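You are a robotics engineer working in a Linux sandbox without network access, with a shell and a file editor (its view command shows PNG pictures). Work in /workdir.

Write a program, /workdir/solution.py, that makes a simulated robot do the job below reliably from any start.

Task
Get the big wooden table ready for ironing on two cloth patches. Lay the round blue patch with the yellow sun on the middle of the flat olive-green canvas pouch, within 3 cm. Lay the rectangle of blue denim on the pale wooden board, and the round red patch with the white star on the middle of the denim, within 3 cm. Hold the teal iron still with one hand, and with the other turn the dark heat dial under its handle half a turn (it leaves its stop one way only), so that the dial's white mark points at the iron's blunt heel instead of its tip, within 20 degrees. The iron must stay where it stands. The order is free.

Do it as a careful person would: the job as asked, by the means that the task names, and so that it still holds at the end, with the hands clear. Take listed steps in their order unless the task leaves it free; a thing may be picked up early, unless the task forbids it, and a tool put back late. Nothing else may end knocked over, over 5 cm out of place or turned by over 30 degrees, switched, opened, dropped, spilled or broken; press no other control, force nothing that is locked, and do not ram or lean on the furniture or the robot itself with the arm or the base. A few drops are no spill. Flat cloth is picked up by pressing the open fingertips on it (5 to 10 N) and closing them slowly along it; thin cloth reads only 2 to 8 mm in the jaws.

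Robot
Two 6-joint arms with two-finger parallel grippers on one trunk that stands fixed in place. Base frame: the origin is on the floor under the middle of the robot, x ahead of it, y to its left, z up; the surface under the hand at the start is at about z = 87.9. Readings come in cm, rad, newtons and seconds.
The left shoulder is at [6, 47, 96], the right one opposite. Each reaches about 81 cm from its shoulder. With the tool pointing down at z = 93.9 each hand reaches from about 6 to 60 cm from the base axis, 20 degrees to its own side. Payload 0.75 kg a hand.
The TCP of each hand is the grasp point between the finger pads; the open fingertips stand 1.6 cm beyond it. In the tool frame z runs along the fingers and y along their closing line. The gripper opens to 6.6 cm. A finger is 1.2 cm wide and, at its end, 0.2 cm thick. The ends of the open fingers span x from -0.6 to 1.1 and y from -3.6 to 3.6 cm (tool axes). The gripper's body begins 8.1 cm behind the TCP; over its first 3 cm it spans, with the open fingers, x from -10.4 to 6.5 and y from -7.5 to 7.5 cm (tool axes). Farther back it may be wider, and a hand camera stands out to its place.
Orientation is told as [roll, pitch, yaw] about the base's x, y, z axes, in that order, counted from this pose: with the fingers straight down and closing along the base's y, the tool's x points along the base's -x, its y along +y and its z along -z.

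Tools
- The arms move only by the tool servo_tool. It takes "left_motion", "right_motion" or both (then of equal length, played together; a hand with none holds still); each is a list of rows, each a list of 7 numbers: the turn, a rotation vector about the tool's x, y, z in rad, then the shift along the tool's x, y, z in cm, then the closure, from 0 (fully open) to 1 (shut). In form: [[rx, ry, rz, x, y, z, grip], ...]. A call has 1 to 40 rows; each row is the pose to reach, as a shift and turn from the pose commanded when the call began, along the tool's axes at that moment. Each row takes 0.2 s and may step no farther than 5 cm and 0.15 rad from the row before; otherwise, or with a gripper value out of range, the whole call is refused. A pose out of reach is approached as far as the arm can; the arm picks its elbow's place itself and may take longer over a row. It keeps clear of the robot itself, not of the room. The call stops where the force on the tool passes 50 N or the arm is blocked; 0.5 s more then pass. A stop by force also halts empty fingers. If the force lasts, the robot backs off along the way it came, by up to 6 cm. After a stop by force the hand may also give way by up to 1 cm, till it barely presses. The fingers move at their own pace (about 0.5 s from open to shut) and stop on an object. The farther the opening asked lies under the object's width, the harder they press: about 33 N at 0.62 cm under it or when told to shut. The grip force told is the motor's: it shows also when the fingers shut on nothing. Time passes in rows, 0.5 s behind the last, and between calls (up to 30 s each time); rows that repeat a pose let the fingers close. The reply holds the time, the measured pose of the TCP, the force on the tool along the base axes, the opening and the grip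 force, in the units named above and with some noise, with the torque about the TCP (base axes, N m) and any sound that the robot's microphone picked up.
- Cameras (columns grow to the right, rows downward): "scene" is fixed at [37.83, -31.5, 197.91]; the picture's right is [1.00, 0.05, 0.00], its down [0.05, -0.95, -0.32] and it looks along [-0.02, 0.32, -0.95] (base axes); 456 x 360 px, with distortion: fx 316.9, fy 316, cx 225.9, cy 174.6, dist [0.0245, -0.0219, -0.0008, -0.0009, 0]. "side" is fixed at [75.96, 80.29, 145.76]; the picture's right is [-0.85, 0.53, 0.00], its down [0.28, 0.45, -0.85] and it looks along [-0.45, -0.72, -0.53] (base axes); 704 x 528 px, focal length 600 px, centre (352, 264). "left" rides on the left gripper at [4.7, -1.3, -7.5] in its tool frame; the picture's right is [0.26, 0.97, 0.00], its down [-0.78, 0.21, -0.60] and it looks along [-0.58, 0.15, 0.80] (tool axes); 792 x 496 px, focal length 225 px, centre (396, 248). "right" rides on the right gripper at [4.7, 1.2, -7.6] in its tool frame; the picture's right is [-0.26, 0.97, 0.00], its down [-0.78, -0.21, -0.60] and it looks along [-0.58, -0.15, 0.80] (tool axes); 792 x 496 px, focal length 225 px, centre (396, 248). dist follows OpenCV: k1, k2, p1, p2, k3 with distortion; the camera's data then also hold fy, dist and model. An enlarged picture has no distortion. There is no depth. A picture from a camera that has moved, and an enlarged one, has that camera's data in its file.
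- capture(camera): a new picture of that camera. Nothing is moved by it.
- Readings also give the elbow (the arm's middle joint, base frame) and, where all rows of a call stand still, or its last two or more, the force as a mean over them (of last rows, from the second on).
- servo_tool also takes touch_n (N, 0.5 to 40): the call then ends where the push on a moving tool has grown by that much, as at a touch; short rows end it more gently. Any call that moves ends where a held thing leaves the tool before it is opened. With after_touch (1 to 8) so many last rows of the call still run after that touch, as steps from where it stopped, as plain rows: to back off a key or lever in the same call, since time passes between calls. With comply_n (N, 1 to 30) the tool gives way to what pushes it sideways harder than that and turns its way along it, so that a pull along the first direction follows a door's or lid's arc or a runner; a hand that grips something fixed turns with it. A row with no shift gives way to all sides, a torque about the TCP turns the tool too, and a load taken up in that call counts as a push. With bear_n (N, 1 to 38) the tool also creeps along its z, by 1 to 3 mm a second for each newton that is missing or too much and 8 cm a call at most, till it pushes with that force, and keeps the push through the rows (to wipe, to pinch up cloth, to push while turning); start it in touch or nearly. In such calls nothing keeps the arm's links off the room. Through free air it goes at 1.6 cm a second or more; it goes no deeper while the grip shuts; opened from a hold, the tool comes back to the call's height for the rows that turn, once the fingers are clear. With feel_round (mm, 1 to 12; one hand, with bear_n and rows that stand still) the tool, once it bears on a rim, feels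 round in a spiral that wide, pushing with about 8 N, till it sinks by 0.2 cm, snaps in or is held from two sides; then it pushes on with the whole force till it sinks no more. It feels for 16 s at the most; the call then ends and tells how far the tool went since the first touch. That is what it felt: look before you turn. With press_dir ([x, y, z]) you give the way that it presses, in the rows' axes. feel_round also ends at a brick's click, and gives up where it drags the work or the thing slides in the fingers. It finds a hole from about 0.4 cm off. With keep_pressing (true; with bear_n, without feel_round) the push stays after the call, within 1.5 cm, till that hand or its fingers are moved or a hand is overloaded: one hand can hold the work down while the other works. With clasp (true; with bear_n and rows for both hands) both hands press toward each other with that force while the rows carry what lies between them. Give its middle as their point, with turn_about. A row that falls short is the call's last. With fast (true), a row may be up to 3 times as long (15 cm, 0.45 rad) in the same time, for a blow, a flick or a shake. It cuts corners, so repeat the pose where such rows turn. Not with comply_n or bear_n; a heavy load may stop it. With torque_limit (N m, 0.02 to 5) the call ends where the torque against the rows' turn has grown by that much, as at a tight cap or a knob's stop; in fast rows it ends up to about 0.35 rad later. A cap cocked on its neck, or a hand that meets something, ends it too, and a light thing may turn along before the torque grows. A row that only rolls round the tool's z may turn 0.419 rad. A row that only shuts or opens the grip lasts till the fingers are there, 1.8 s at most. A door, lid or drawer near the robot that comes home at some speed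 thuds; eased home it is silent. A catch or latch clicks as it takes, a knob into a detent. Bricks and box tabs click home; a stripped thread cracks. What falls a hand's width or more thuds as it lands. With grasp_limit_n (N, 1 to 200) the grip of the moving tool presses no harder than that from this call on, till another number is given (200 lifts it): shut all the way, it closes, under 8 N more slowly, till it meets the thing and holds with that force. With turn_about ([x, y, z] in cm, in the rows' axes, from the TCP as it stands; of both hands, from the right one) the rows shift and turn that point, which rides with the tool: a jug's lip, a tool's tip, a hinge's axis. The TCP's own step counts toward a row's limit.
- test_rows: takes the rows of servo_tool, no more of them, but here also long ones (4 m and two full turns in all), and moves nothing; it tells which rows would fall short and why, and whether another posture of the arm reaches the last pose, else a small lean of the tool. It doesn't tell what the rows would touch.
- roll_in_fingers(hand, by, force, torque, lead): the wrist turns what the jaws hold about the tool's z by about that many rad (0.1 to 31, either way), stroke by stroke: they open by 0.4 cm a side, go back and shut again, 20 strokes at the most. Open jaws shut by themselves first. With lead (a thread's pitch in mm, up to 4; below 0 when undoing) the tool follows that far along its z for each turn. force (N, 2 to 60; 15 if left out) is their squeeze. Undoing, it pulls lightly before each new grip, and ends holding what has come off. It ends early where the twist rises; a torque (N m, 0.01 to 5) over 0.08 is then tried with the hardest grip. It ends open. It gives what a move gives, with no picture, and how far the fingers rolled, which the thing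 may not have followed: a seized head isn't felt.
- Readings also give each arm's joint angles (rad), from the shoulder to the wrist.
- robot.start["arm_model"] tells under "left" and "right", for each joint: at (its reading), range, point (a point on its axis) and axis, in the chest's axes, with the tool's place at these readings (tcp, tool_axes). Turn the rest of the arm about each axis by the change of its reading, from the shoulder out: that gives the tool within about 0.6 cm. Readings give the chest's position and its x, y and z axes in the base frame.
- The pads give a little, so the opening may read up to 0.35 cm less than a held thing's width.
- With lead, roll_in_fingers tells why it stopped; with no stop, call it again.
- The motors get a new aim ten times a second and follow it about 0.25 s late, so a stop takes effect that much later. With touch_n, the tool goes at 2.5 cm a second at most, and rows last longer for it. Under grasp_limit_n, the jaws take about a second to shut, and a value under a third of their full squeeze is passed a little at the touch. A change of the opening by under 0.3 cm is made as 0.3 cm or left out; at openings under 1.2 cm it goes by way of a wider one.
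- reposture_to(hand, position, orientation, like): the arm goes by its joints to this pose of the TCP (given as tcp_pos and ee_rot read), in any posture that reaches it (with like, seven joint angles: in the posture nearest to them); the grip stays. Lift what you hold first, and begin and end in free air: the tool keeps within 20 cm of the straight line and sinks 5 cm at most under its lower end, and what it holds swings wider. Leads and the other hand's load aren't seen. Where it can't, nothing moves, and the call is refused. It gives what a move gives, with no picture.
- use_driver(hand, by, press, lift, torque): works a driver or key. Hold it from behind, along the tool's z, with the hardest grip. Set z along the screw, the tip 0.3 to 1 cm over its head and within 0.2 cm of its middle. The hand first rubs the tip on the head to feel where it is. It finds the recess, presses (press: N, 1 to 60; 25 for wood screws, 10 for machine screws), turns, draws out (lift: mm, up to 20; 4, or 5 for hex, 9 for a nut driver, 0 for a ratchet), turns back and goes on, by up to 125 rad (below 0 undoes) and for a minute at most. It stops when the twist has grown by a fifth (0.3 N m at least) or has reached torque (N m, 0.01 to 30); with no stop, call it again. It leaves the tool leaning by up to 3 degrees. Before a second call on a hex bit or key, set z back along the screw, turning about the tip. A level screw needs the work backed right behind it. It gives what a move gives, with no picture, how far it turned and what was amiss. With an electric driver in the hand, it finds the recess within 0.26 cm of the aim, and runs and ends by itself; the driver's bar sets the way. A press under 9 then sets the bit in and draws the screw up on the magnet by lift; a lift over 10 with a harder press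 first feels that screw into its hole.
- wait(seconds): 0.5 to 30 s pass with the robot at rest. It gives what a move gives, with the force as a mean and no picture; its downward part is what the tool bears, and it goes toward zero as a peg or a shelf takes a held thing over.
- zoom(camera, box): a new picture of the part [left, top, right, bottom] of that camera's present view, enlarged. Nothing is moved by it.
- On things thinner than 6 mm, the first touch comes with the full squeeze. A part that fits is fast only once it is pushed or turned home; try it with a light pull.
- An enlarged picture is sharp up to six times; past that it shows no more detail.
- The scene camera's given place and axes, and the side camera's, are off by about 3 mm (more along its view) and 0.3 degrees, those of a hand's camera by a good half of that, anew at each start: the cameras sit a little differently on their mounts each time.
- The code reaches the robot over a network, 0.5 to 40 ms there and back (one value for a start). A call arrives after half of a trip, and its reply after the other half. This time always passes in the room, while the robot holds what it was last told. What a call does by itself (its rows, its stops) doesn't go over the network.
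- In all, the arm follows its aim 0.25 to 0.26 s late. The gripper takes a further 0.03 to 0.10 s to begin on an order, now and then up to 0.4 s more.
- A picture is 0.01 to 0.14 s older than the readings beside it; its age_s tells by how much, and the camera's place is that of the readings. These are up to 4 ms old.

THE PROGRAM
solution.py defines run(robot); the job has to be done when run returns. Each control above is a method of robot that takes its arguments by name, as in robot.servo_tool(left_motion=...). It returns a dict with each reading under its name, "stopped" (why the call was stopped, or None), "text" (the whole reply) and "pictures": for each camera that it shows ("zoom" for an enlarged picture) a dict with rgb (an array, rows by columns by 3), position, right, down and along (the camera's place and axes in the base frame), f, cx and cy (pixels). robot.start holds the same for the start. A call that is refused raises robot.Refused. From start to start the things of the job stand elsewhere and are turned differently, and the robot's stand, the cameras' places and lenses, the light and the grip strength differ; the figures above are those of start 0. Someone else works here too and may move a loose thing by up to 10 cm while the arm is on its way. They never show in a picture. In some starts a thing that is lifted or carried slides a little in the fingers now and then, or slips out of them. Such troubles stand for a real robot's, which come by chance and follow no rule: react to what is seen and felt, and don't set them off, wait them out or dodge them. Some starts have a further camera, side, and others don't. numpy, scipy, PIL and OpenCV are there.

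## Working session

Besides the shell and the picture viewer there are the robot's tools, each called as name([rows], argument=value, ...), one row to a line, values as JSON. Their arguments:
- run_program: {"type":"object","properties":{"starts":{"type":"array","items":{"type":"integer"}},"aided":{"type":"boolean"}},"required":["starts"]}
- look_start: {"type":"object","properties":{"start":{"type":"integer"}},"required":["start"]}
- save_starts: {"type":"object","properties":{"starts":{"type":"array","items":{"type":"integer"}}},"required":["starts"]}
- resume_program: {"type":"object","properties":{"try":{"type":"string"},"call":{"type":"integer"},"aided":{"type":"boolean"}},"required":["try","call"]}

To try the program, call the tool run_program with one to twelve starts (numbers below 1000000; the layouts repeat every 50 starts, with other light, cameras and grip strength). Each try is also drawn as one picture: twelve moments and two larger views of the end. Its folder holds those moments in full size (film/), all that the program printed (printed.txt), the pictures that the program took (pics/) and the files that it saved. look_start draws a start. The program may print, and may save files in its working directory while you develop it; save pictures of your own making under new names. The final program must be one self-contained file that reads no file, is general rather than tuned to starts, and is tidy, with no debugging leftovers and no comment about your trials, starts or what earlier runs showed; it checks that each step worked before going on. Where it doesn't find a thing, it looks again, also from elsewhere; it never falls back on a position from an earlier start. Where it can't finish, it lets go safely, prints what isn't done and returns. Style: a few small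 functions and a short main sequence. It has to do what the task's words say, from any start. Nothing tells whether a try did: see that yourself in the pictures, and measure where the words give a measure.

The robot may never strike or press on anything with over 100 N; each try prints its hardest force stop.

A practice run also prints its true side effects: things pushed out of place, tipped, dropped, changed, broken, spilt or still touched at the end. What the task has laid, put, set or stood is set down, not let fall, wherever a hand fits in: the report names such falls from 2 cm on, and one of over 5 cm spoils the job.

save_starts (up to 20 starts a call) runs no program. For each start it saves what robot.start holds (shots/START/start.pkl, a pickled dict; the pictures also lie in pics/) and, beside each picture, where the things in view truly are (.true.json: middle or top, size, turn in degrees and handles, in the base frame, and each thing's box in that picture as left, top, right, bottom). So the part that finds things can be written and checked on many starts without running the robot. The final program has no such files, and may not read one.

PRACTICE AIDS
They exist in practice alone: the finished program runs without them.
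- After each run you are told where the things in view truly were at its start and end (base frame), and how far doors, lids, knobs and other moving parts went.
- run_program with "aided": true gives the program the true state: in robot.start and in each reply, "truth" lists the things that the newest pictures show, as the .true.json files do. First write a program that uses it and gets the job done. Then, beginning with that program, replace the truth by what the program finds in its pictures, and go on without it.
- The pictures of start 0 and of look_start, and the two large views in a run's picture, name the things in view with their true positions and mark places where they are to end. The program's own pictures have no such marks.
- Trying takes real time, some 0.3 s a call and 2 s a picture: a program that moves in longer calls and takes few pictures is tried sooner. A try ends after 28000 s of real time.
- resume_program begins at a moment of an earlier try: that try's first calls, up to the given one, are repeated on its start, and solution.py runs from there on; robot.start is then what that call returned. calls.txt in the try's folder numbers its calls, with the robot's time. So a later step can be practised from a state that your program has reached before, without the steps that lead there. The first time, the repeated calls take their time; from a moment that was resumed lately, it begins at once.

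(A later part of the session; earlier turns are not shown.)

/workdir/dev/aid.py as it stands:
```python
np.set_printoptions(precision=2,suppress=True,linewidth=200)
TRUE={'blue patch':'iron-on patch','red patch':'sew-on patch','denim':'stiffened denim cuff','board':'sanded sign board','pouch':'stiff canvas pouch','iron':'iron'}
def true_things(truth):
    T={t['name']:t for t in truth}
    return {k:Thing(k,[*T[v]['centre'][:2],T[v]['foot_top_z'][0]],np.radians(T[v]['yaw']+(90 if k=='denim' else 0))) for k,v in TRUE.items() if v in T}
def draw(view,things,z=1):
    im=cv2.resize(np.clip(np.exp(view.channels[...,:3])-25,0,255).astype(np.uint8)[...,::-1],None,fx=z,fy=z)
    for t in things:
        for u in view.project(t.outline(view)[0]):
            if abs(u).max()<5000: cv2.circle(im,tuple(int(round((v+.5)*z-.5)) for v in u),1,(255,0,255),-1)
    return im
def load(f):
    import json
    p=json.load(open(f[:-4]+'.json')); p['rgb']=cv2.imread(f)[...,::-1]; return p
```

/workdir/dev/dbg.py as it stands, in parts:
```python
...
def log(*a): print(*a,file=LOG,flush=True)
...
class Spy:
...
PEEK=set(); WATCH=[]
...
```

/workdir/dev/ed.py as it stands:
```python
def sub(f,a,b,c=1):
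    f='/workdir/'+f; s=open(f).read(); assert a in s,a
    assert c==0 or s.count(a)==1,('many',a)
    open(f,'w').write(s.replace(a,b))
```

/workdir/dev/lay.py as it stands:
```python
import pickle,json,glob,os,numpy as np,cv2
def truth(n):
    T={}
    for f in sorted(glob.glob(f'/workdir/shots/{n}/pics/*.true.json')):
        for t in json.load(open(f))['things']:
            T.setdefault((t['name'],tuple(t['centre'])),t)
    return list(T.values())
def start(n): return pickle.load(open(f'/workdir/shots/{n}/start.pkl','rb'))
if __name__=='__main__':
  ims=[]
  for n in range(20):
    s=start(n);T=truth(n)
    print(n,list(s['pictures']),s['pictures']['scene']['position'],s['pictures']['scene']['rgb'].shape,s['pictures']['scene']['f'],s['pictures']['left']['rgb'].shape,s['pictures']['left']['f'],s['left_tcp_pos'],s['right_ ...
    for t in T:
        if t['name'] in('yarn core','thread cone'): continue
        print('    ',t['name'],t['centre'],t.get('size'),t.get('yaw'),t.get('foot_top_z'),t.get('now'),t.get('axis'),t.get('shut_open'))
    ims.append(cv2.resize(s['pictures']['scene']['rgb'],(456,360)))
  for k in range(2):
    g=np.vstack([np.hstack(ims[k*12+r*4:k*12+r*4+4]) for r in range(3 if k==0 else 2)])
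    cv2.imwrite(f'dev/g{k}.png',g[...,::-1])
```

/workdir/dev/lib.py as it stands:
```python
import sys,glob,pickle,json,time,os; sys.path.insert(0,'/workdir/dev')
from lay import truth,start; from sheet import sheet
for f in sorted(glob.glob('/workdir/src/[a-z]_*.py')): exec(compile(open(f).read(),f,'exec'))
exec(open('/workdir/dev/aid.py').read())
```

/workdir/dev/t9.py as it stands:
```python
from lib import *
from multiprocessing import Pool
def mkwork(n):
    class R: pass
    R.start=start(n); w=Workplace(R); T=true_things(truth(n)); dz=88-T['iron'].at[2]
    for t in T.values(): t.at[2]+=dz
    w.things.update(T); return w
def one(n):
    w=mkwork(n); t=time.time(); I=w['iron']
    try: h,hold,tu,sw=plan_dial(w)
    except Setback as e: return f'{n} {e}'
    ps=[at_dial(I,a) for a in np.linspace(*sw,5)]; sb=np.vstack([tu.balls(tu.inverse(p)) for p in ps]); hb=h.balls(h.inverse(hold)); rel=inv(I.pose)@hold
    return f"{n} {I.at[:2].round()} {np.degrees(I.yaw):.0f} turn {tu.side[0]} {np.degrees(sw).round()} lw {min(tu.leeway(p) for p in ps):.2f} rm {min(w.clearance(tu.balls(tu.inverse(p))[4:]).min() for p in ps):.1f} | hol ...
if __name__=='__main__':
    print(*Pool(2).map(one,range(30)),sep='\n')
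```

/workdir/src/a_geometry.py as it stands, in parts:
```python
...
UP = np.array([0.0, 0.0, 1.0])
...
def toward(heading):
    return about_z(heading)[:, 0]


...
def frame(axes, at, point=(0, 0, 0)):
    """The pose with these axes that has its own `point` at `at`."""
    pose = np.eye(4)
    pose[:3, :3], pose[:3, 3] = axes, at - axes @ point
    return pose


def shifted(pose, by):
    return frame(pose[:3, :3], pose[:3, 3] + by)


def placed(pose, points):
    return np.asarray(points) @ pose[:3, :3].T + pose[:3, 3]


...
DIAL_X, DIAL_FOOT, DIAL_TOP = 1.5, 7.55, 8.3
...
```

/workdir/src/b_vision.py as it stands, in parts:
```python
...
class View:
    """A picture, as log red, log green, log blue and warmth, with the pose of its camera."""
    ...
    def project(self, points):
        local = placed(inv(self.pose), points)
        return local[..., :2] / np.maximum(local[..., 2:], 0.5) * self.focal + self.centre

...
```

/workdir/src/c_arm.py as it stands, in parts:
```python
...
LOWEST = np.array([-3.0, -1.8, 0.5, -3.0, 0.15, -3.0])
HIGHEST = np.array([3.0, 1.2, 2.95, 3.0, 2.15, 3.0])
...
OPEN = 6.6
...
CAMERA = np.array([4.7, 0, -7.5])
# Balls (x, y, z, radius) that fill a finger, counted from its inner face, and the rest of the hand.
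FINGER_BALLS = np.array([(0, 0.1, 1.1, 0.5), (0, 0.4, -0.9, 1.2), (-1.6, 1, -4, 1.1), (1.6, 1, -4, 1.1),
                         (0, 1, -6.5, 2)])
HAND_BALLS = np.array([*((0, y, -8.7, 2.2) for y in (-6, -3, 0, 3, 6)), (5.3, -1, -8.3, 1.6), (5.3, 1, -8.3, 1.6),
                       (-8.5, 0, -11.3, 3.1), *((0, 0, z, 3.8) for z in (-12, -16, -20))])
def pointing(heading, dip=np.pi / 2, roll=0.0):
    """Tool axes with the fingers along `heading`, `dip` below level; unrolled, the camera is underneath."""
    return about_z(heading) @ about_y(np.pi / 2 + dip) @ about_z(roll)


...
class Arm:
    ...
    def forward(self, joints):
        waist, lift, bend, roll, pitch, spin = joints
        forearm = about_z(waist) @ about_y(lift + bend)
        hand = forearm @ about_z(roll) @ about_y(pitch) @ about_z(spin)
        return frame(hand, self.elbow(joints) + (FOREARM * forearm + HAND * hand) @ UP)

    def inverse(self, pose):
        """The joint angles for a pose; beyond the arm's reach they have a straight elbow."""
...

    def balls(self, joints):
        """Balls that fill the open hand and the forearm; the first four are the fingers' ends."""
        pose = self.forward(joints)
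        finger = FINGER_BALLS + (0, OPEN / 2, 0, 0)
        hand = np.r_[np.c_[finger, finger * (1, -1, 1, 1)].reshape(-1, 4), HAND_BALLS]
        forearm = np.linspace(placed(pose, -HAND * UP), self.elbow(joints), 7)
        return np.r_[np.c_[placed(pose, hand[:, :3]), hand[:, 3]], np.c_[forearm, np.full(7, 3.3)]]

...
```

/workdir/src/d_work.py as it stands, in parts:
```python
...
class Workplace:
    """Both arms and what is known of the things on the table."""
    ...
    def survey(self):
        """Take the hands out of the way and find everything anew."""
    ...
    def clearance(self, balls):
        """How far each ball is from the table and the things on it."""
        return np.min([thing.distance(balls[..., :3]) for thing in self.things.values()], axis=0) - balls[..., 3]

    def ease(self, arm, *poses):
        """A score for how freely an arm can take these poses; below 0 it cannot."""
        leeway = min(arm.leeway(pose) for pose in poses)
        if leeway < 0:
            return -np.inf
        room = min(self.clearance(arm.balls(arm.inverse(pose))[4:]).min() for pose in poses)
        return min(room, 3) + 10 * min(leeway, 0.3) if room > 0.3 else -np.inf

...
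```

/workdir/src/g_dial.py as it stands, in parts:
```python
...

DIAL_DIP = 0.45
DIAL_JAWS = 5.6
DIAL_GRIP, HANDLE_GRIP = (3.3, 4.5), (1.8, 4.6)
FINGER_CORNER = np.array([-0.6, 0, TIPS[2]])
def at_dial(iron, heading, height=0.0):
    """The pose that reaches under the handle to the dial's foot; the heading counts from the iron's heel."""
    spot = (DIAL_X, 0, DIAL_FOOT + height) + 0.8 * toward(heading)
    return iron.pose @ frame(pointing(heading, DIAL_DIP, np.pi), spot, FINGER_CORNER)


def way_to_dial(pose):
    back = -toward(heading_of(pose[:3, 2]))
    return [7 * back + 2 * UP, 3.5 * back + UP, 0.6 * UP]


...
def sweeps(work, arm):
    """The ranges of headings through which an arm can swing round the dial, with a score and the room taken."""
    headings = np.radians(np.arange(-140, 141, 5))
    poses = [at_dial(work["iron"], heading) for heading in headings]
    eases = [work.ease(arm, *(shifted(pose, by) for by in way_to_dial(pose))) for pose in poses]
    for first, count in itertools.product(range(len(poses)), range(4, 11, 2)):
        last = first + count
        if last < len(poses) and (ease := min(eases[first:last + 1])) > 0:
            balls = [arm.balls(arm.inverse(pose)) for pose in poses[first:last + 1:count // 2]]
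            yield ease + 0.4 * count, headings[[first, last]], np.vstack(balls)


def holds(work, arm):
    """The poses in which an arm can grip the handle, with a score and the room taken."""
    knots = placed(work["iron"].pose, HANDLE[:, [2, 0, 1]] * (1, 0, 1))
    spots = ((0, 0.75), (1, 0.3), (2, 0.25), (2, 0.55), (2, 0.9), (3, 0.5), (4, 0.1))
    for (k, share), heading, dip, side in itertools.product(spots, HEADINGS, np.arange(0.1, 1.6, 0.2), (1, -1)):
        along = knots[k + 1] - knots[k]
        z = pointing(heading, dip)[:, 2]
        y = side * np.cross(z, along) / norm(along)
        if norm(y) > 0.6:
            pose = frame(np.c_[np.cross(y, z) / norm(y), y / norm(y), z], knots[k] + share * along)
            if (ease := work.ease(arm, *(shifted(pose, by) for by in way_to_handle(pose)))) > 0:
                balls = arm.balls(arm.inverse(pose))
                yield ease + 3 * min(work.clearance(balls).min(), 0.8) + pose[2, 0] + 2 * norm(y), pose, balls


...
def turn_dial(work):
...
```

```bash
cd /workdir && cat > /tmp/a.py <<'E'
import sys; sys.path.insert(0,'/workdir/dev')
from t9 import *
w=mkwork(27); I=w['iron']; a=w.arms[0]
for h in range(-130,-45,10):
    p=at_dial(I,np.radians(h),.6); print(h,a.inverse(p),w.clearance(a.balls(a.inverse(p)))[:18].round(1))
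print(len(list(holds(w,w.arms[1]))))
E
python3 /tmp/a.py
```

```text
-130 [-0.53  0.52  1.49 -1.29  1.04 -1.3 ] [ 0.8  0.9  1.   1.   3.2  0.8  2.8 -1.7  4.2 -1.2 -0.8  0.8  2.7  4.5  6.4  2.9  3.7  3.2]
-120 [-0.56  0.44  1.63 -1.4   0.84 -1.28] [ 0.8  0.9  1.   0.9  3.3  1.3  2.5 -1.5  4.2  0.   0.6  2.   3.5  4.9  6.4  3.4  4.1  3.5]
-110 [-0.61  0.37  1.75 -1.54  0.65 -1.24] [ 0.8  1.   1.   0.8  3.3  1.2  2.  -0.7  3.9  1.2  2.1  3.1  4.1  5.1  6.1  3.7  4.3  3.5]
-100 [-0.68  0.32  1.83 -1.74  0.45 -1.15] [0.8 1.  0.8 0.8 3.1 1.4 1.4 0.1 3.5 2.2 3.4 3.9 4.4 4.9 5.4 4.  4.4 3.5]
-90 [-0.75  0.29  1.88 -2.13  0.26 -0.89] [0.8 1.  0.5 1.  2.7 1.9 0.7 0.9 2.8 3.  4.6 4.5 4.5 4.5 4.5 4.3 4.3 3.5]
-80 [-0.83  0.28  1.9   3.07  0.16  0.07] [ 0.8  1.   0.3  1.   1.7  2.2 -0.1  1.6  1.9  3.6  5.4  4.9  4.4  3.9  3.4  4.4  3.6  3.5]
-70 [-0.91  0.29  1.88  2.07  0.28  0.94] [ 0.8  1.   0.3  1.   0.6  2.5 -0.9  2.1  0.8  4.   6.1  5.1  4.1  3.   2.2  4.3  2.7  3.5]
-60 [-0.99  0.33  1.82  1.71  0.47  1.17] [ 1.1  1.   0.4  1.  -0.4  2.8 -1.8  2.5 -0.3  4.2  6.4  4.9  3.5  2.   1.2  3.6  1.8  3.5]
-50 [-1.05  0.38  1.74  1.52  0.67  1.25] [ 1.1  1.   0.6  1.  -1.3  3.1 -2.3  2.8 -1.4  4.1  6.4  4.5  2.7  0.9  0.3  2.7  1.7  3.5]
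313
```

```bash
cd /workdir && cat > /tmp/a.py <<'E'
import sys; sys.path.insert(0,'/workdir/dev')
from lib import *
D=pickle.load(open('runs/015_start2/d.pkl','rb')); ims=[]
for k,((p,R),pic) in enumerate(D):
    v=View(pic); P=frame(R,p); s=45
    a,z=np.meshgrid(np.arange(-9,9,1/s),np.arange(-13,3.5,1/s))
    pts=np.dstack([0*a,a,z]) if k==0 else np.dstack([a,0*a+3.8,z])
    im=cv2.remap(pic['rgb'][...,::-1],np.float32(v.project(placed(P,pts))),None,cv2.INTER_CUBIC); im=np.uint8(255*(im/255)**.55)
    for i in range(18):
        for j in range(17): cv2.circle(im,(i*s,j*s),2 if i!=9 and j!=13 else 3,(0,0,255) if i==9 or j==13 else (0,255,0),-1)
    ims.append(im)
cv2.imwrite('dev/v.png',np.hstack(ims))
E
python3 /tmp/a.py
```

```text
(no output)
```

View /workdir/dev/v.png

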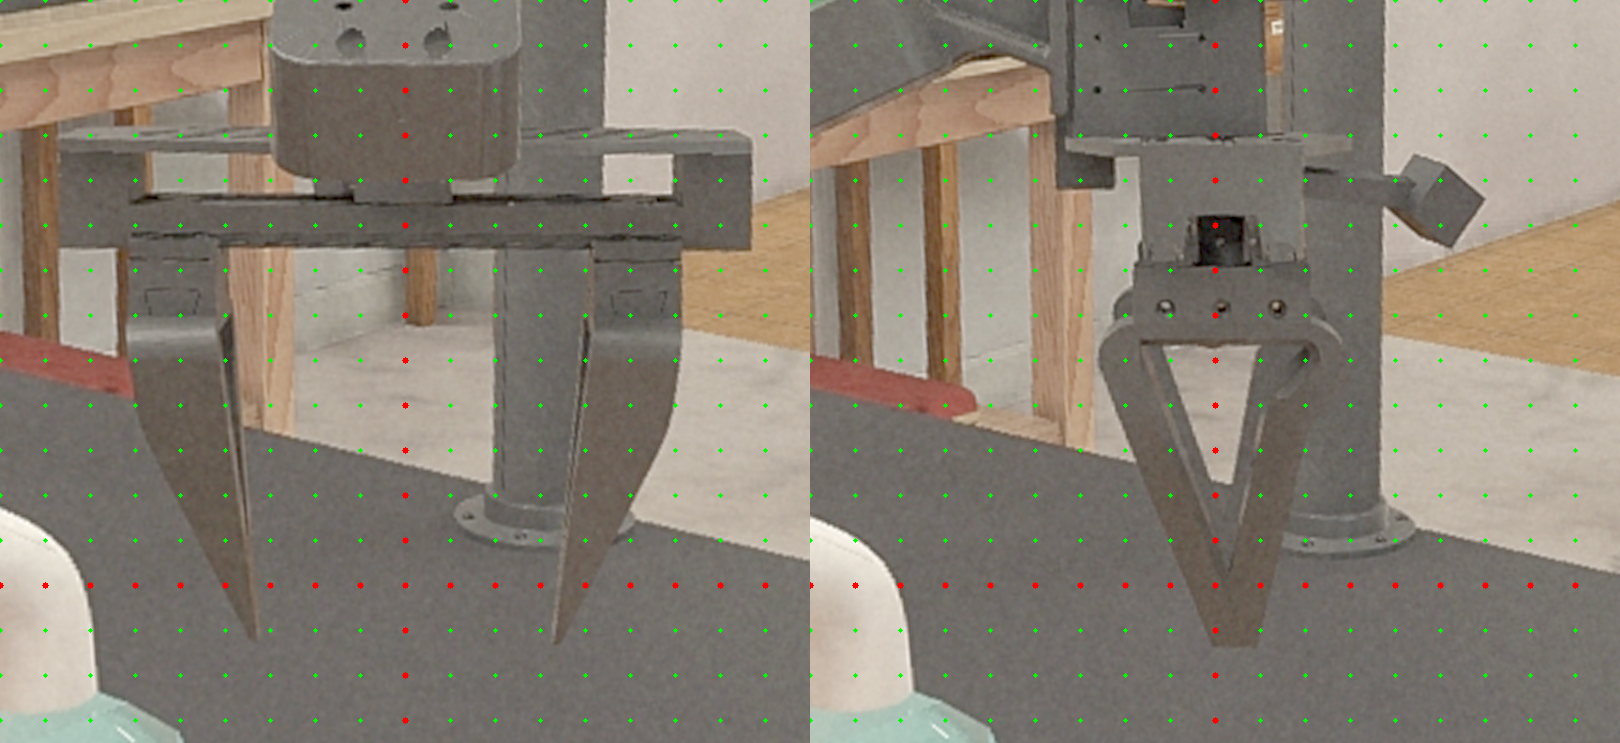

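```bash
cd /workdir && python3 - <<'E'
import sys; sys.path.insert(0,'dev')
from ed import sub
sub('src/c_arm.py','''# Balls (x, y, z, radius) that fill a finger, counted from its inner face, and the rest of the hand.
FINGER_BALLS = np.array([(0, 0.1, 1.1, 0.5), (0, 0.4, -0.9, 1.2), (-1.6, 1, -4, 1.1), (1.6, 1, -4, 1.1),
                         (0, 1, -6.5, 2)])
''','''# Balls (x, y, z, radius) that fill half a finger, counted from its pad, and the rest of the hand.
FINGER_BALLS = np.array([(0.4, 0.1, 1.4, 0.2), (0.6, 0.5, 0, 0.5), (1.1, 1.3, -1.7, 0.55), (1.3, 0.9, -2.4, 0.55),
                         (1.6, 2.1, -3.3, 0.55), (2.1, 2.2, -4.8, 0.55), (1.2, 1.8, -6.3, 1.1)])
''')
sub('src/c_arm.py','''    def balls(self, joints):
        """Balls that fill the open hand and the forearm; the first four are the fingers' ends."""
        pose = self.forward(joints)
        finger = FINGER_BALLS + (0, OPEN / 2, 0, 0)
        hand = np.r_[np.c_[finger, finger * (1, -1, 1, 1)].reshape(-1, 4), HAND_BALLS]
''','''    def balls(self, joints, opening=OPEN):
        """Balls that fill the hand and the forearm; the first eight are the fingers' ends."""
        pose = self.forward(joints)
        fingers = (FINGER_BALLS[:, None] + (0, opening / 2, 0, 0)) * [(x, y, 1, 1) for x in (1, -1) for y in (1, -1)]
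        hand = np.r_[fingers.reshape(-1, 4), HAND_BALLS]
''')
sub('src/d_work.py','def ease(self, arm, *poses):','def ease(self, arm, *poses, opening=OPEN):')
sub('src/d_work.py','arm.balls(arm.inverse(pose))[4:]','arm.balls(arm.inverse(pose), opening)[8:]')
E
cat > /tmp/a.py <<'E'
import sys; sys.path.insert(0,'/workdir/dev')
from t9 import *
print([j['range'] for j in start(0)['arm_model']['left']['joints']] if 'joints' in start(0)['arm_model']['left'] else start(0)['arm_model']['left'].keys())
def P(I,h,dip,beyond,roll=np.pi,z=.4): return I.pose@frame(pointing(h,dip,roll),(DIAL_X,0,DIAL_FOOT+z)+beyond*toward(h),FINGER_CORNER*(1 if roll else -1,1,1))
w=mkwork(27); I=w['iron']; a=w.arms[0]; H=np.arange(-125,-54,5); print(H)
for dip,b,roll in((.45,0,np.pi),(.38,0,np.pi),(.33,0,np.pi),(.38,-.3,np.pi),(.25,0,0),(.15,0,0)):
    print(dip,b,roll>0,np.array([w.clearance(a.balls(a.inverse(P(I,np.radians(h),dip,b,roll)),5.0)[8:]).min() for h in H]).round(1))
H=np.arange(-20,21,5)
for n in range(30):
    w=mkwork(n); I=w['iron']; s=f'{n} {I.at[:2].round()} {np.degrees(I.yaw):.0f}'
    for a in w.arms:
        for side in(-90,90):
            Q=np.array([a.inverse(P(I,np.radians(side+h),.38,0)) for h in H]); ok=((Q>LOWEST)&(Q<HIGHEST)).all(1)
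            if ok.sum()>1: s+=f' | {a.side[0]}{side} '+''.join('#' if o else '.' for o in ok)+f' q3 {Q[:,2].min():.1f} q4 {Q[::4,3].round(1)} q5 {Q[::4,4].round(1)}'
    print(s)
E
python3 /tmp/a.py
```

```text
dict_keys(['at', 'range', 'point', 'axis', 'slides', 'tcp', 'tool_axes'])
[-125 -120 -115 -110 -105 -100  -95  -90  -85  -80  -75  -70  -65  -60  -55]
0.45 0 True [-0.8 -0.5 -0.2  0.2  0.6  0.8  1.   0.9  0.6  0.4  0.1 -0.2 -0.7 -1.2 -1.6]
0.38 0 True [-0.4 -0.2  0.1  0.5  0.8  0.8  0.8  0.9  0.8  0.6  0.4 -0.  -0.5 -1.  -1.5]
0.33 0 True [-0.2  0.1  0.4  0.6  0.6  0.6  0.6  0.8  0.9  0.8  0.6  0.2 -0.4 -0.9 -1.4]
0.38 -0.3 True [-0.3 -0.   0.3  0.8  0.8  0.8  0.9  1.   1.1  0.8  0.6  0.2 -0.3 -0.8 -1.3]
0.25 0 False [ 0.1  0.3  0.3  0.3  0.3  0.3  0.4  0.6  0.7  0.9  0.7  0.4 -0.1 -0.6 -1.2]
0.15 0 False [-0.4 -0.4 -0.2 -0.2  0.   0.   0.1  0.3  0.5  0.6  0.4  0.2  0.  -0.4 -0.9]
0 [45. 14.] 172 | l90 ######### q3 1.4 q4 [-1.2 -1.3 -1.6] q5 [1.5 1.2 0.9] | r-90 .######## q3 0.6 q4 [1.5 1.3 1.2] q5 [0.1 0.5 1. ]
1 [48.  6.] -15 | l-90 .######## q3 0.2 q4 [-1.2 -1.2 -1.4] q5 [1.8 1.3 0.9] | r90 .######## q3 0.9 q4 [2.1 1.5 1.3] q5 [0.1 0.6 1. ]
2 [43. 17.] 177 | l-90 ##....... q3 0.2 q4 [1.  1.1 1. ] q5 [2.  2.5 2.7] | l90 ######### q3 1.6 q4 [-1.2 -1.4 -1.7] q5 [1.5 1.2 0.8] | r-90 #######.. q3 0.2 q4 [1.1 1.2 1.1] q5 [0.2 0.6 1.1]
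3 [54.  3.] -145 | l90 ######.## q3 1.4 q4 [-1.5 -2.1  2.1] q5 [0.7 0.3 0.3]
4 [35.  9.] 172 | l90 ######### q3 1.8 q4 [-1.3 -1.5 -1.9] q5 [1.4 1.  0.7] | r-90 ######### q3 1.4 q4 [-2.9  1.9  1.4] q5 [0.2 0.4 0.8]
5 [44. 15.] 13 | l-90 ######### q3 1.7 q4 [-1.3 -1.6 -2.1] q5 [1.2 0.9 0.6] | r90 ###...... q3 0.2 q4 [1.2 1.1 1.2] q5 [0.6 1.1 1.5]
6 [45. 14.] -110 | l90 .######## q3 1.9 q4 [3.  2.  1.5] q5 [0.4 0.6 1. ]
7 [45. 14.] -15 | l-90 ######### q3 1.1 q4 [-1.1 -1.3 -1.5] q5 [1.7 1.4 1. ] | r90 ..####### q3 0.7 q4 [-0.7  1.3  1.2] q5 [0.  0.4 0.9]
8 [42.  9.] 8 | l-90 ######### q3 1.6 q4 [-1.3 -1.6 -2.1] q5 [1.2 0.9 0.5] | r90 #######.. q3 0.2 q4 [1.5 1.3 1.2] q5 [0.5 0.9 1.4]
9 [47.  7.] 75 | l-90 ######### q3 1.6 q4 [2.5 1.7 1.4] q5 [0.4 0.7 1. ]
10 [41.  4.] 82 | l-90 ######### q3 1.5 q4 [2.  1.5 1.3] q5 [0.6 0.9 1.3] | r-90 ...###### q3 0.2 q4 [-1.2 -1.2 -1.4] q5 [1.8 1.4 1. ]
11 [46.  7.] -9 | l-90 ######### q3 0.9 q4 [-1.2 -1.3 -1.6] q5 [1.6 1.2 0.8] | r90 ######### q3 0.9 q4 [1.9 1.4 1.2] q5 [0.2 0.6 1.1]
12 [48. 10.] 113 | l-90 ######### q3 0.9 q4 [1.5 1.3 1.1] q5 [1.  1.3 1.7] | r-90 ..####### q3 0.2 q4 [-1.1 -1.2 -1.3] q5 [1.2 0.7 0.3]
13 [55.  5.] -103 | l90 ######### q3 1.1 q4 [2.2 1.5 1.3] q5 [0.2 0.6 1.1] | r90 ......### q3 0.2 q4 [-1.2 -1.2 -1.2] q5 [1.7 1.4 0.9]
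14 [38. 12.] -62 | l-90 ...###### q3 0.2 q4 [-1.2 -1.  -1.1] q5 [2.4 2.  1.7] | l90 ######### q3 1.0 q4 [1.3 1.2 1.1] q5 [1.2 1.5 1.9] | r90 ######### q3 0.9 q4 [-1.2 -1.5 -1.9] q5 [1.1 0.7 0.3]
15 [54.  2.] 159 | l90 .....#### q3 0.2 q4 [-1.2 -1.2 -1.3] q5 [1.9 1.5 1. ] | r-90 .######## q3 1.0 q4 [2.6 1.5 1.3] q5 [0.1 0.5 0.9]
16 [44. -1.] -165 | l90 ######### q3 1.5 q4 [-1.4 -1.8 -2.9] q5 [0.9 0.5 0.2] | r-90 ######### q3 0.9 q4 [1.6 1.3 1.2] q5 [0.8 1.2 1.6]
17 [50.  6.] -107 | l90 ######### q3 1.4 q4 [2.4 1.7 1.4] q5 [0.3 0.6 1. ] | r90 ......### q3 0.2 q4 [-1.2 -1.2 -1.3] q5 [1.8 1.5 1. ]
18 [40. 19.] -162 | l90 ######### q3 2.1 q4 [-1.4 -1.8 -2.5] q5 [1.2 0.8 0.5] | r-90 ####..... q3 0.2 q4 [1.2 1.1 1.2] q5 [0.6 1.1 1.5]
19 [44.  6.] -40 | l-90 ....##### q3 0.2 q4 [-1.2 -1.2 -1.3] q5 [2.1 1.7 1.3] | l90 ###...... q3 0.2 q4 [1.2 1.2 1.2] q5 [1.6 2.  2.3] | r90 #####.### q3 1.5 q4 [-1.6 -2.6  1.8] q5 [0.5 0.2 0.4]
20 [42. 13.] 14 | l-90 ######### q3 1.8 q4 [-1.4 -1.7 -2.3] q5 [1.2 0.8 0.5] | r90 #####.... q3 0.2 q4 [1.3 1.2 1.2] q5 [0.6 1.1 1.5]
21 [44. 13.] -157 | l90 ######### q3 1.9 q4 [-1.5 -1.9 -2.9] q5 [1.  0.6 0.4] | r-90 ####..... q3 0.2 q4 [1.3 1.1 1.2] q5 [0.8 1.3 1.6]
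22 [43. 20.] 1 | l-90 ######### q3 1.6 q4 [-1.2 -1.4 -1.7] q5 [1.5 1.2 0.9] | l90 ##....... q3 0.2 q4 [1.  1.1 1. ] q5 [2.  2.4 2.7] | r90 ###...... q3 0.2 q4 [0.8 0.9 1.1] q5 [0.4 0.9 1.2]
23 [41.  9.] 79 | l-90 ######### q3 1.8 q4 [2.3 1.7 1.4] q5 [0.5 0.8 1.2] | r-90 .......## q3 0.2 q4 [-1.2 -1.2 -1.2] q5 [1.9 1.6 1.1]
24 [59.  5.] 90 | l-90 ######### q3 0.6 q4 [1.7 1.4 1.2] q5 [0.4 0.8 1.3] | r-90 .......## q3 0.2 q4 [-1.2 -1.1 -1.1] q5 [1.5 1.1 0.6]
25 [44.  5.] 20 | l-90 ######### q3 1.6 q4 [-1.5 -1.8 -2.8] q5 [1.  0.6 0.3] | r90 #####.... q3 0.2 q4 [1.4 1.2 1.2] q5 [0.8 1.3 1.7]
26 [39.  9.] 147 | l-90 #####.... q3 0.2 q4 [1.1 1.1 1.1] q5 [1.7 2.1 2.4] | l90 ######### q3 1.1 q4 [-1.1 -1.2 -1.4] q5 [1.8 1.5 1.2] | r-90 ######### q3 1.5 q4 [-1.6 -2.6  1.8] q5 [0.5 0.2 0.4]
27 [43.  4.] 33 | l-90 ######.## q3 1.8 q4 [-1.7 -2.4  2.4] q5 [0.7 0.4 0.4] | r90 ####..... q3 0.2 q4 [1.3 1.2 1.2] q5 [1.1 1.6 1.9]
28 [44. 13.] 0 | l-90 ######### q3 1.4 q4 [-1.2 -1.4 -1.8] q5 [1.4 1.1 0.7] | r90 #######.. q3 0.2 q4 [1.4 1.2 1.1] q5 [0.3 0.8 1.3]
29 [46. 13.] 19 | l-90 ######### q3 1.7 q4 [-1.4 -1.7 -2.3] q5 [1.1 0.8 0.4]
```

```bash
cd /workdir && python3 - <<'E'
import sys; sys.path.insert(0,'dev')
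from ed import sub
f='src/g_dial.py'
sub(f,'DIAL_DIP = 0.45\nDIAL_JAWS = 5.6','DIAL_DIP = 0.38\nDIAL_JAWS = 5.3')
sub(f,'''    spot = (DIAL_X, 0, DIAL_FOOT + height) + 0.8 * toward(heading)
    return iron.pose @ frame(pointing(heading, DIAL_DIP, np.pi), spot, FINGER_CORNER)''','''    return iron.pose @ frame(pointing(heading, DIAL_DIP, np.pi), (DIAL_X, 0, DIAL_FOOT + height), FINGER_CORNER)''')
sub(f,'for by in way_to_dial(pose))) for pose in poses]','for by in way_to_dial(pose)), opening=4.6) for pose in poses]')
sub(f,'range(4, 11, 2)','range(3, 8)')
sub(f,'poses[first:last + 1:count // 2]','poses[first:last + 1]')
sub(f,'ease + 0.4 * count','ease + 0.8 * count')
E
python3 dev/t9.py
```

```text
0 [45. 14.] 172 turn l [ 80. 110.] lw 0.69 rm 0.1 | hold [11.6 10.6] hd -142 dip 0.3 yz -0.1 xz 1.0 lw 0.43 rm 1.3 apart 1.6 t5
1 [48.  6.] -15 turn r [ 85. 110.] lw 0.29 rm 0.1 | hold [-5.4 11.4] hd -60 dip 0.7 yz 0.5 xz 0.6 lw 0.48 rm 1.2 apart 1.1 t4
2 [43. 17.] 177 turn l [ 80. 110.] lw 0.70 rm 0.1 | hold [11.6 10.6] hd -132 dip 0.3 yz -0.1 xz 1.0 lw 0.37 rm 1.1 apart 1.7 t5
3 [54.  3.] -145 turn l [80. 95.] lw 0.06 rm 0.1 | hold [11.6 10.6] hd -155 dip 0.3 yz -0.0 xz 1.0 lw 0.29 rm 1.5 apart 3.8 t3
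4 [35.  9.] 172 turn l [ 80. 110.] lw 0.55 rm 0.1 | hold [11.6 10.6] hd -142 dip 0.3 yz -0.1 xz 1.0 lw 0.62 rm 1.3 apart 1.6 t8
5 [44. 15.] 13 turn l [-110.  -80.] lw 0.58 rm -0.1 | hold [-6.1  9.8] hd 32 dip 0.1 yz -0.1 xz 1.0 lw 0.44 rm 1.4 apart 1.6 t3
6 [45. 14.] -110 turn l [ 80. 110.] lw 0.32 rm 0.1 | hold [11.6 10.6] hd -145 dip 0.5 yz -0.1 xz 0.9 lw 0.55 rm 1.4 apart 1.6 t4
7 [45. 14.] -15 turn l [-110.  -80.] lw 0.40 rm 0.1 | hold [-6.1  9.8] hd 30 dip 0.1 yz -0.1 xz 1.0 lw 0.14 rm 1.5 apart 1.5 t5
8 [42.  9.] 8 turn l [-110.  -80.] lw 0.54 rm 0.1 | hold [-6.1  9.8] hd 37 dip 0.3 yz -0.1 xz 0.9 lw 0.30 rm 1.1 apart 1.4 t4
9 [47.  7.] 75 turn l [-105.  -80.] lw 0.28 rm 0.1 | hold [-6.1  9.8] hd 30 dip 0.5 yz -0.1 xz 0.9 lw 0.47 rm 1.3 apart 1.4 t3
10 [41.  4.] 82 turn l [-110.  -80.] lw 0.43 rm 0.1 | hold [-6.1  9.8] hd 38 dip 0.5 yz -0.1 xz 0.9 lw 0.52 rm 1.0 apart 1.4 t4
11 [46.  7.] -9 turn l [-110.  -80.] lw 0.33 rm 0.1 | hold [-6.1  9.8] hd 39 dip 0.5 yz -0.1 xz 0.9 lw 0.47 rm 1.0 apart 1.3 t5
12 [48. 10.] 113 turn r [-95. -80.] lw 0.26 rm 0.1 | hold [11.6 10.6] hd 157 dip 0.5 yz 0.0 xz 0.9 lw 0.96 rm 1.5 apart 3.8 t4
13 [55.  5.] -103 turn l [ 80. 110.] lw 0.29 rm 0.1 | hold [11.6 10.6] hd -152 dip 0.5 yz -0.0 xz 0.9 lw 0.34 rm 1.5 apart 1.4 t3
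14 [38. 12.] -62 turn r [ 80. 105.] lw 0.25 rm 0.1 | hold [ 2.8 13. ] hd -58 dip 0.9 yz 0.5 xz 0.3 lw 0.37 rm 1.5 apart 1.8 t7
15 [54.  2.] 159 turn r [-95. -80.] lw 0.24 rm 0.1 | hold [11.6 10.6] hd 141 dip 0.3 yz 0.1 xz 1.0 lw 0.32 rm 1.3 apart 3.4 t3
16 [44. -1.] -165 turn r [-110.  -80.] lw 0.46 rm -0.1 | hold [11.6 10.6] hd 135 dip 0.3 yz 0.1 xz 1.0 lw 0.62 rm 1.2 apart 1.9 t6
17 [50.  6.] -107 turn l [ 80. 110.] lw 0.30 rm 0.1 | hold [11.6 10.6] hd -148 dip 0.5 yz -0.0 xz 0.9 lw 0.58 rm 1.4 apart 1.5 t3
18 [40. 19.] -162 turn l [ 80. 110.] lw 0.38 rm 0.1 | hold [11.6 10.6] hd -138 dip 0.1 yz -0.1 xz 1.0 lw 0.32 rm 1.1 apart 1.8 t5
19 there is no room or reach to hold the iron and turn its dial
20 [42. 13.] 14 turn l [-110.  -80.] lw 0.51 rm 0.1 | hold [-6.1  9.8] hd 31 dip 0.3 yz -0.1 xz 0.9 lw 0.30 rm 1.4 apart 1.5 t4
21 [44. 13.] -157 turn l [ 80. 105.] lw 0.29 rm 0.1 | hold [11.6 10.6] hd -158 dip 0.3 yz -0.0 xz 1.0 lw 0.34 rm 1.5 apart 2.0 t4
22 [43. 20.] 1 turn l [-110.  -80.] lw 0.65 rm -0.1 | hold [-6.1  9.8] hd 44 dip 0.5 yz -0.2 xz 0.9 lw 0.23 rm 0.8 apart 1.1 t3
23 [41.  9.] 79 turn l [-110.  -80.] lw 0.36 rm 0.1 | hold [-6.1  9.8] hd 26 dip 0.5 yz -0.1 xz 0.9 lw 0.57 rm 1.5 apart 1.2 t4
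24 [59.  5.] 90 turn l [-110.  -90.] lw 0.26 rm 0.2 | hold [-6.1  9.8] hd -0 dip 0.3 yz -0.0 xz -1.0 lw 0.07 rm 1.5 apart 1.1 t2
25 [44.  5.] 20 turn l [-110.  -80.] lw 0.28 rm 0.1 | hold [-6.1  9.8] hd 25 dip 0.3 yz -0.1 xz 1.0 lw 0.28 rm 1.5 apart 1.1 t4
26 [39.  9.] 147 turn l [ 80. 110.] lw 0.48 rm 0.1 | hold [11.6 10.6] hd -132 dip 0.3 yz -0.1 xz 1.0 lw 0.25 rm 1.1 apart 1.7 t5
27 [43.  4.] 33 turn l [-110.  -90.] lw 0.22 rm 0.2 | hold [-6.1  9.8] hd 42 dip 0.7 yz -0.1 xz 0.8 lw 0.33 rm 0.9 apart 1.7 t3
28 [44. 13.] 0 turn l [-110.  -80.] lw 0.59 rm -0.1 | hold [-6.1  9.8] hd 30 dip 0.5 yz -0.1 xz 0.9 lw 0.46 rm 1.3 apart 1.4 t4
29 [46. 13.] 19 turn l [-110.  -80.] lw 0.45 rm -0.1 | hold [-6.1  9.8] hd 26 dip 0.7 yz -0.1 xz 0.8 lw 0.45 rm 1.5 apart 1.0 t3
```

```bash
cd /workdir && python3 - <<'E'
import sys; sys.path.insert(0,'dev')
from ed import sub
f='src/g_dial.py'
sub(f,'balls = [arm.balls(arm.inverse(pose)) for','balls = [arm.balls(arm.inverse(pose), DIAL_JAWS) for')
sub(f,'''                balls = arm.balls(arm.inverse(pose))
                yield ease + 3 * min(work.clearance(balls).min(), 0.8) + pose[2, 0] + 2 * norm(y), pose, balls''','''                yield ease + pose[2, 0] + 2 * norm(y), pose, arm.balls(arm.inverse(pose), HANDLE_GRIP[1])''')
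sub('dev/t9.py','tu.balls(tu.inverse(p)) for','tu.balls(tu.inverse(p),5.3) for')
sub('dev/t9.py','h.balls(h.inverse(hold))','h.balls(h.inverse(hold),4.6)')
sub('dev/t9.py','tu.balls(tu.inverse(p))[4:]','tu.balls(tu.inverse(p),5.3)[8:]')
E
python3 dev/t9.py; cat > /tmp/a.py <<'E'
import sys; sys.path.insert(0,'/workdir/dev')
from t9 import *
w=mkwork(19); I=w['iron']; a=w.arms[1]
for h in range(65,120,5):
    p=at_dial(I,np.radians(h)); print(h,*[a.inverse(shifted(p,b))[3:] for b in way_to_dial(p)],w.ease(a,shifted(p,.6*UP),opening=4.6))
E
python3 /tmp/a.py
```

```text
0 [45. 14.] 172 turn l [ 80. 110.] lw 0.69 rm 0.4 | hold [11.6 10.6] hd -142 dip 0.3 yz -0.1 xz 1.0 lw 0.43 rm 0.4 apart 2.0 t5
1 [48.  6.] -15 turn r [ 85. 110.] lw 0.29 rm 0.4 | hold [-6.1  9.8] hd -15 dip 0.5 yz 0.1 xz 0.9 lw 0.24 rm 0.5 apart 1.8 t3
2 [43. 17.] 177 turn l [ 80. 110.] lw 0.70 rm 0.4 | hold [11.6 10.6] hd -132 dip 0.3 yz -0.1 xz 1.0 lw 0.37 rm 0.2 apart 2.3 t5
3 [54.  3.] -145 turn l [80. 95.] lw 0.06 rm 0.4 | hold [11.6 10.6] hd -155 dip 0.3 yz -0.0 xz 1.0 lw 0.29 rm 0.6 apart 4.1 t2
4 [35.  9.] 172 turn l [ 80. 110.] lw 0.55 rm 0.4 | hold [11.6 10.6] hd -142 dip 0.3 yz -0.1 xz 1.0 lw 0.62 rm 0.4 apart 2.0 t7
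5 [44. 15.] 13 turn l [-110.  -80.] lw 0.58 rm -0.1 | hold [-6.1  9.8] hd 32 dip 0.5 yz -0.1 xz 0.9 lw 0.28 rm 0.5 apart 1.9 t3
6 [45. 14.] -110 turn l [ 80. 110.] lw 0.32 rm 0.4 | hold [11.6 10.6] hd -145 dip 0.5 yz -0.1 xz 0.9 lw 0.55 rm 0.4 apart 2.1 t3
7 [45. 14.] -15 turn l [-110.  -80.] lw 0.40 rm 0.1 | hold [-6.1  9.8] hd 45 dip 0.3 yz -0.2 xz 0.9 lw 0.37 rm 0.5 apart 1.4 t5
8 [42.  9.] 8 turn l [-110.  -80.] lw 0.54 rm 0.4 | hold [-6.1  9.8] hd 37 dip 0.3 yz -0.1 xz 0.9 lw 0.30 rm 0.5 apart 1.7 t4
9 [47.  7.] 75 turn l [-105.  -80.] lw 0.28 rm 0.4 | hold [-6.1  9.8] hd 30 dip 0.5 yz -0.1 xz 0.9 lw 0.47 rm 0.5 apart 1.8 t3
10 [41.  4.] 82 turn l [-110.  -80.] lw 0.43 rm 0.4 | hold [-6.1  9.8] hd 38 dip 0.5 yz -0.1 xz 0.9 lw 0.52 rm 0.5 apart 1.8 t4
11 [46.  7.] -9 turn l [-110.  -80.] lw 0.33 rm 0.4 | hold [-6.1  9.8] hd 24 dip 0.3 yz -0.1 xz 1.0 lw 0.49 rm 0.5 apart 1.6 t4
12 [48. 10.] 113 turn r [-95. -80.] lw 0.26 rm 0.4 | hold [11.6 10.6] hd 157 dip 0.5 yz 0.0 xz 0.9 lw 0.96 rm 0.6 apart 4.1 t3
13 [55.  5.] -103 turn l [ 80. 110.] lw 0.29 rm 0.4 | hold [11.6 10.6] hd -152 dip 0.5 yz -0.0 xz 0.9 lw 0.34 rm 0.5 apart 2.0 t2
14 [38. 12.] -62 turn l [ 80. 100.] lw 0.43 rm 0.4 | hold [11.6 10.6] hd 167 dip 0.5 yz 0.0 xz 0.9 lw 0.53 rm 0.6 apart 2.5 t6
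15 [54.  2.] 159 turn r [-95. -80.] lw 0.24 rm 0.4 | hold [11.6 10.6] hd 141 dip 0.3 yz 0.1 xz 1.0 lw 0.32 rm 0.4 apart 3.8 t3
16 [44. -1.] -165 turn r [-110.  -80.] lw 0.46 rm -0.1 | hold [11.6 10.6] hd 135 dip 0.3 yz 0.1 xz 1.0 lw 0.62 rm 0.3 apart 2.2 t5
17 [50.  6.] -107 turn l [ 80. 110.] lw 0.30 rm 0.4 | hold [11.6 10.6] hd -148 dip 0.5 yz -0.0 xz 0.9 lw 0.58 rm 0.5 apart 2.0 t3
18 [40. 19.] -162 turn l [ 80. 110.] lw 0.38 rm 0.4 | hold [11.6 10.6] hd -153 dip 0.5 yz -0.0 xz 0.9 lw 0.41 rm 0.5 apart 2.0 t4
19 there is no room or reach to hold the iron and turn its dial
20 [42. 13.] 14 turn l [-110.  -80.] lw 0.51 rm 0.1 | hold [-6.1  9.8] hd 16 dip 0.5 yz -0.1 xz 0.9 lw 0.54 rm 0.5 apart 1.4 t3
21 [44. 13.] -157 turn l [ 80. 105.] lw 0.29 rm 0.4 | hold [11.6 10.6] hd -158 dip 0.3 yz -0.0 xz 1.0 lw 0.34 rm 0.6 apart 2.7 t4
22 [43. 20.] 1 turn l [-110.  -80.] lw 0.65 rm -0.1 | hold [-6.1  9.8] hd 44 dip 0.3 yz -0.2 xz 0.9 lw 0.30 rm 0.5 apart 1.4 t3
23 [41.  9.] 79 turn l [-110.  -80.] lw 0.36 rm 0.4 | hold [-6.1  9.8] hd 26 dip 0.5 yz -0.1 xz 0.9 lw 0.57 rm 0.5 apart 1.7 t4
24 [59.  5.] 90 turn l [-110.  -85.] lw 0.26 rm 0.4 | hold [-6.1  9.8] hd -15 dip 0.5 yz 0.1 xz 0.9 lw 0.35 rm 0.5 apart 1.1 t2
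25 [44.  5.] 20 turn l [-110.  -80.] lw 0.28 rm 0.4 | hold [-6.1  9.8] hd 10 dip 0.5 yz -0.0 xz 0.9 lw 0.42 rm 0.5 apart 1.3 t3
26 [39.  9.] 147 turn l [ 80. 110.] lw 0.48 rm 0.4 | hold [10.1 12.1] hd -117 dip 0.7 yz -0.5 xz 0.5 lw 0.33 rm 0.8 apart 1.7 t5
27 [43.  4.] 33 turn l [-110.  -90.] lw 0.22 rm 0.4 | hold [-6.1  9.8] hd 42 dip 0.7 yz -0.1 xz 0.8 lw 0.33 rm 0.5 apart 2.2 t3
28 [44. 13.] 0 turn l [-110.  -80.] lw 0.59 rm -0.1 | hold [-6.1  9.8] hd 30 dip 0.5 yz -0.1 xz 0.9 lw 0.46 rm 0.5 apart 1.8 t3
29 [46. 13.] 19 turn l [-110.  -80.] lw 0.45 rm -0.1 | hold [-6.1  9.8] hd 11 dip 0.5 yz -0.0 xz 0.9 lw 0.50 rm 0.5 apart 1.3 t3
65 [-1.57  0.72 -1.21] [-1.57  0.68 -1.25] [-1.52  0.63 -1.34] -inf
70 [-1.68  0.61 -1.15] [-1.67  0.57 -1.19] [-1.61  0.53 -1.29] -inf
75 [-1.82  0.51 -1.07] [-1.81  0.47 -1.11] [-1.72  0.43 -1.23] -inf
80 [-2.01  0.4  -0.95] [-1.99  0.37 -0.99] [-1.87  0.32 -1.12] 2.2385151645938706
85 [-2.29  0.31 -0.73] [-2.27  0.28 -0.77] [-2.13  0.23 -0.92] 1.5635254582015243
90 [-2.74  0.24 -0.36] [-2.72  0.21 -0.38] [-2.6   0.16 -0.5 ] 1.1068316856933218
95 [2.95 0.23 0.17] [2.94 0.2  0.18] [2.88 0.14 0.24] -inf
100 [2.44 0.28 0.61] [2.41 0.25 0.65] [2.27 0.2  0.8 ] 1.4031130098027726
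105 [2.1  0.37 0.88] [2.08 0.33 0.92] [1.95 0.29 1.06] 2.0934985845862943
110 [1.89 0.47 1.03] [1.87 0.43 1.07] [1.77 0.39 1.2 ] 2.8326876465385364
115 [1.73 0.57 1.13] [1.72 0.53 1.17] [1.65 0.49 1.27] -inf
```

```bash
cd /workdir && cat > dev/m4.py <<'E'
_mt=mark_turn
def mark_turn(view,iron,expected):
    t=_mt(view,iron,expected); NP[0]+=1; log('   MARK',NP[0],None if t is None else round(np.degrees(t)),'exp',round(np.degrees(expected)),'true',TR.get('iron heat dial',{}).get('now'))
    cv2.imwrite(f'mark{NP[0]:03d}.jpg',draw(view,[iron])); return t
def run(robot):
    PEEK.update(['stroke']); WATCH.extend(['iron','iron heat dial'])
    robot=Spy(robot); work=Workplace(robot)
    try:
        work.survey(); turn_dial(work)
    except Setback as e:
        print(e); log('SETBACK',e)
E
dev/mk m4
```

```text
1027 solution.py
```

run_program(starts=[16,10], aided=true)

```text
start 16: the program ran to its end; ended at 64 s after 22 calls; force stops 0; side effects: iron is still touched; picture: runs/022_start16/film.png
truly, at the start (base frame, cm): iron-on patch middle [36.3, 37.1, 89.1], turned -103.0 degrees; stiff canvas pouch middle [58.9, 36.6, 89.9], turned 90.0 degrees; stiffened denim cuff middle [38.6, -25.9, 89.1], turned -133.0 degrees; sanded sign board middle [58.5, -24.3, 89.9], turned -90.0 degrees; sew-on patch middle [44.5, -15.4, 89.1], turned -90.0 degrees; iron middle [44.3, -1.1, 96.5], turned -165.0 degrees; iron heat dial middle [42.8, -1.6, 96.8], turned to 0.0 degrees (shut 0.0, open 270.0)
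truly, at the end (base frame, cm): iron-on patch middle [36.3, 37.1, 89.1], turned -103.0 degrees; stiff canvas pouch middle [58.9, 36.6, 89.9], turned 90.0 degrees; stiffened denim cuff middle [38.6, -25.9, 89.1], turned -133.0 degrees; sanded sign board middle [58.5, -24.3, 89.9], turned -90.0 degrees; sew-on patch middle [44.5, -15.4, 89.1], turned -90.0 degrees; iron middle [44.1, -1.3, 96.5], turned -163.0 degrees; iron heat dial middle [42.7, -1.7, 96.8], turned to 0.0 degrees (shut 0.0, open 270.0); brass tag middle [71.0, -11.0, 89.4], turned -88.0 degrees; brass tag middle [71.1, -16.2, 89.4], turned -86.0 degrees; brass tag middle [71.1, -21.4, 89.4], turned -93.0 degrees; brass tag tray middle [73.5, -16.2, 89.7], turned -90.0 degrees; thread cone middle [73.4, 2.8, 94.7], turned 27.0 degrees; brass tag middle [75.8, -11.0, 89.4], turned -88.0 degrees; brass tag middle [75.9, -16.2, 89.4], turned -89.0 degrees; brass tag middle [75.9, -21.4, 89.4], turned -89.0 degrees; thread cone middle [73.3, 11.8, 94.7], turned 114.0 degrees
truly, parts that move: iron heat dial turns from 0 (shut) to 270 (open) degrees: 0 at the start, 0 to 0 on the way, 0 at the end
the iron is not where it was

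start 10: the program ran to its end; ended at 89 s after 57 calls; force stops 0; side effects: iron is still touched; picture: runs/022_start10/film.png
truly, at the start (base frame, cm): iron-on patch middle [40.7, 34.1, 88.9], turned -121.0 degrees; stiff canvas pouch middle [57.4, 33.7, 89.7], turned -105.0 degrees; stiffened denim cuff middle [34.4, -28.1, 88.9], turned 176.0 degrees; sanded sign board middle [50.4, -27.2, 89.7], turned -96.0 degrees; sew-on patch middle [37.8, -15.0, 88.9], turned 7.0 degrees; iron middle [41.1, 4.1, 96.3], turned 82.0 degrees; iron heat dial middle [41.4, 5.6, 96.6], turned to 0.0 degrees (shut 0.0, open 270.0); yarn core middle [61.9, -50.7, 91.2], turned -96.0 degrees; yarn core middle [62.6, -44.7, 91.2], turned -96.0 degrees; thread cone middle [63.1, -57.8, 94.5], turned -147.0 degrees; yarn core middle [63.3, -38.7, 91.2], turned -96.0 degrees
truly, at the end (base frame, cm): iron-on patch middle [40.7, 34.1, 88.9], turned -121.0 degrees; stiff canvas pouch middle [57.4, 33.7, 89.7], turned -105.0 degrees; stiffened denim cuff middle [34.4, -28.1, 88.9], turned 176.0 degrees; sanded sign board middle [50.4, -27.2, 89.7], turned -96.0 degrees; sew-on patch middle [37.8, -15.0, 88.9], turned 7.0 degrees; iron middle [41.1, 3.9, 96.3], turned 80.0 degrees; iron heat dial middle [41.3, 5.4, 96.6], turned to 29.7 degrees (shut 0.0, open 270.0); thread cone middle [68.3, -2.1, 94.5], turned 20.0 degrees; thread cone middle [69.3, 6.9, 94.5], turned 108.0 degrees; brass tag middle [64.4, -15.5, 89.2], turned -95.0 degrees; brass tag middle [63.8, -20.7, 89.2], turned -93.0 degrees; wound bobbin middle [69.4, 16.3, 89.7], turned -96.0 degrees; steel bobbin middle [69.7, 19.9, 89.7], turned -96.0 degrees; bobbin dish middle [69.7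, 19.9, 89.3], turned -96.0 degrees; brass tag middle [69.2, -16.0, 89.2], turned -94.0 degrees; brass tag tray middle [66.2, -20.9, 89.5], turned -96.0 degrees
truly, parts that move: iron heat dial turns from 0 (shut) to 270 (open) degrees: 0 at the start, 0 to 29.7 on the way, 29.7 at the end
the iron is not where it was
```

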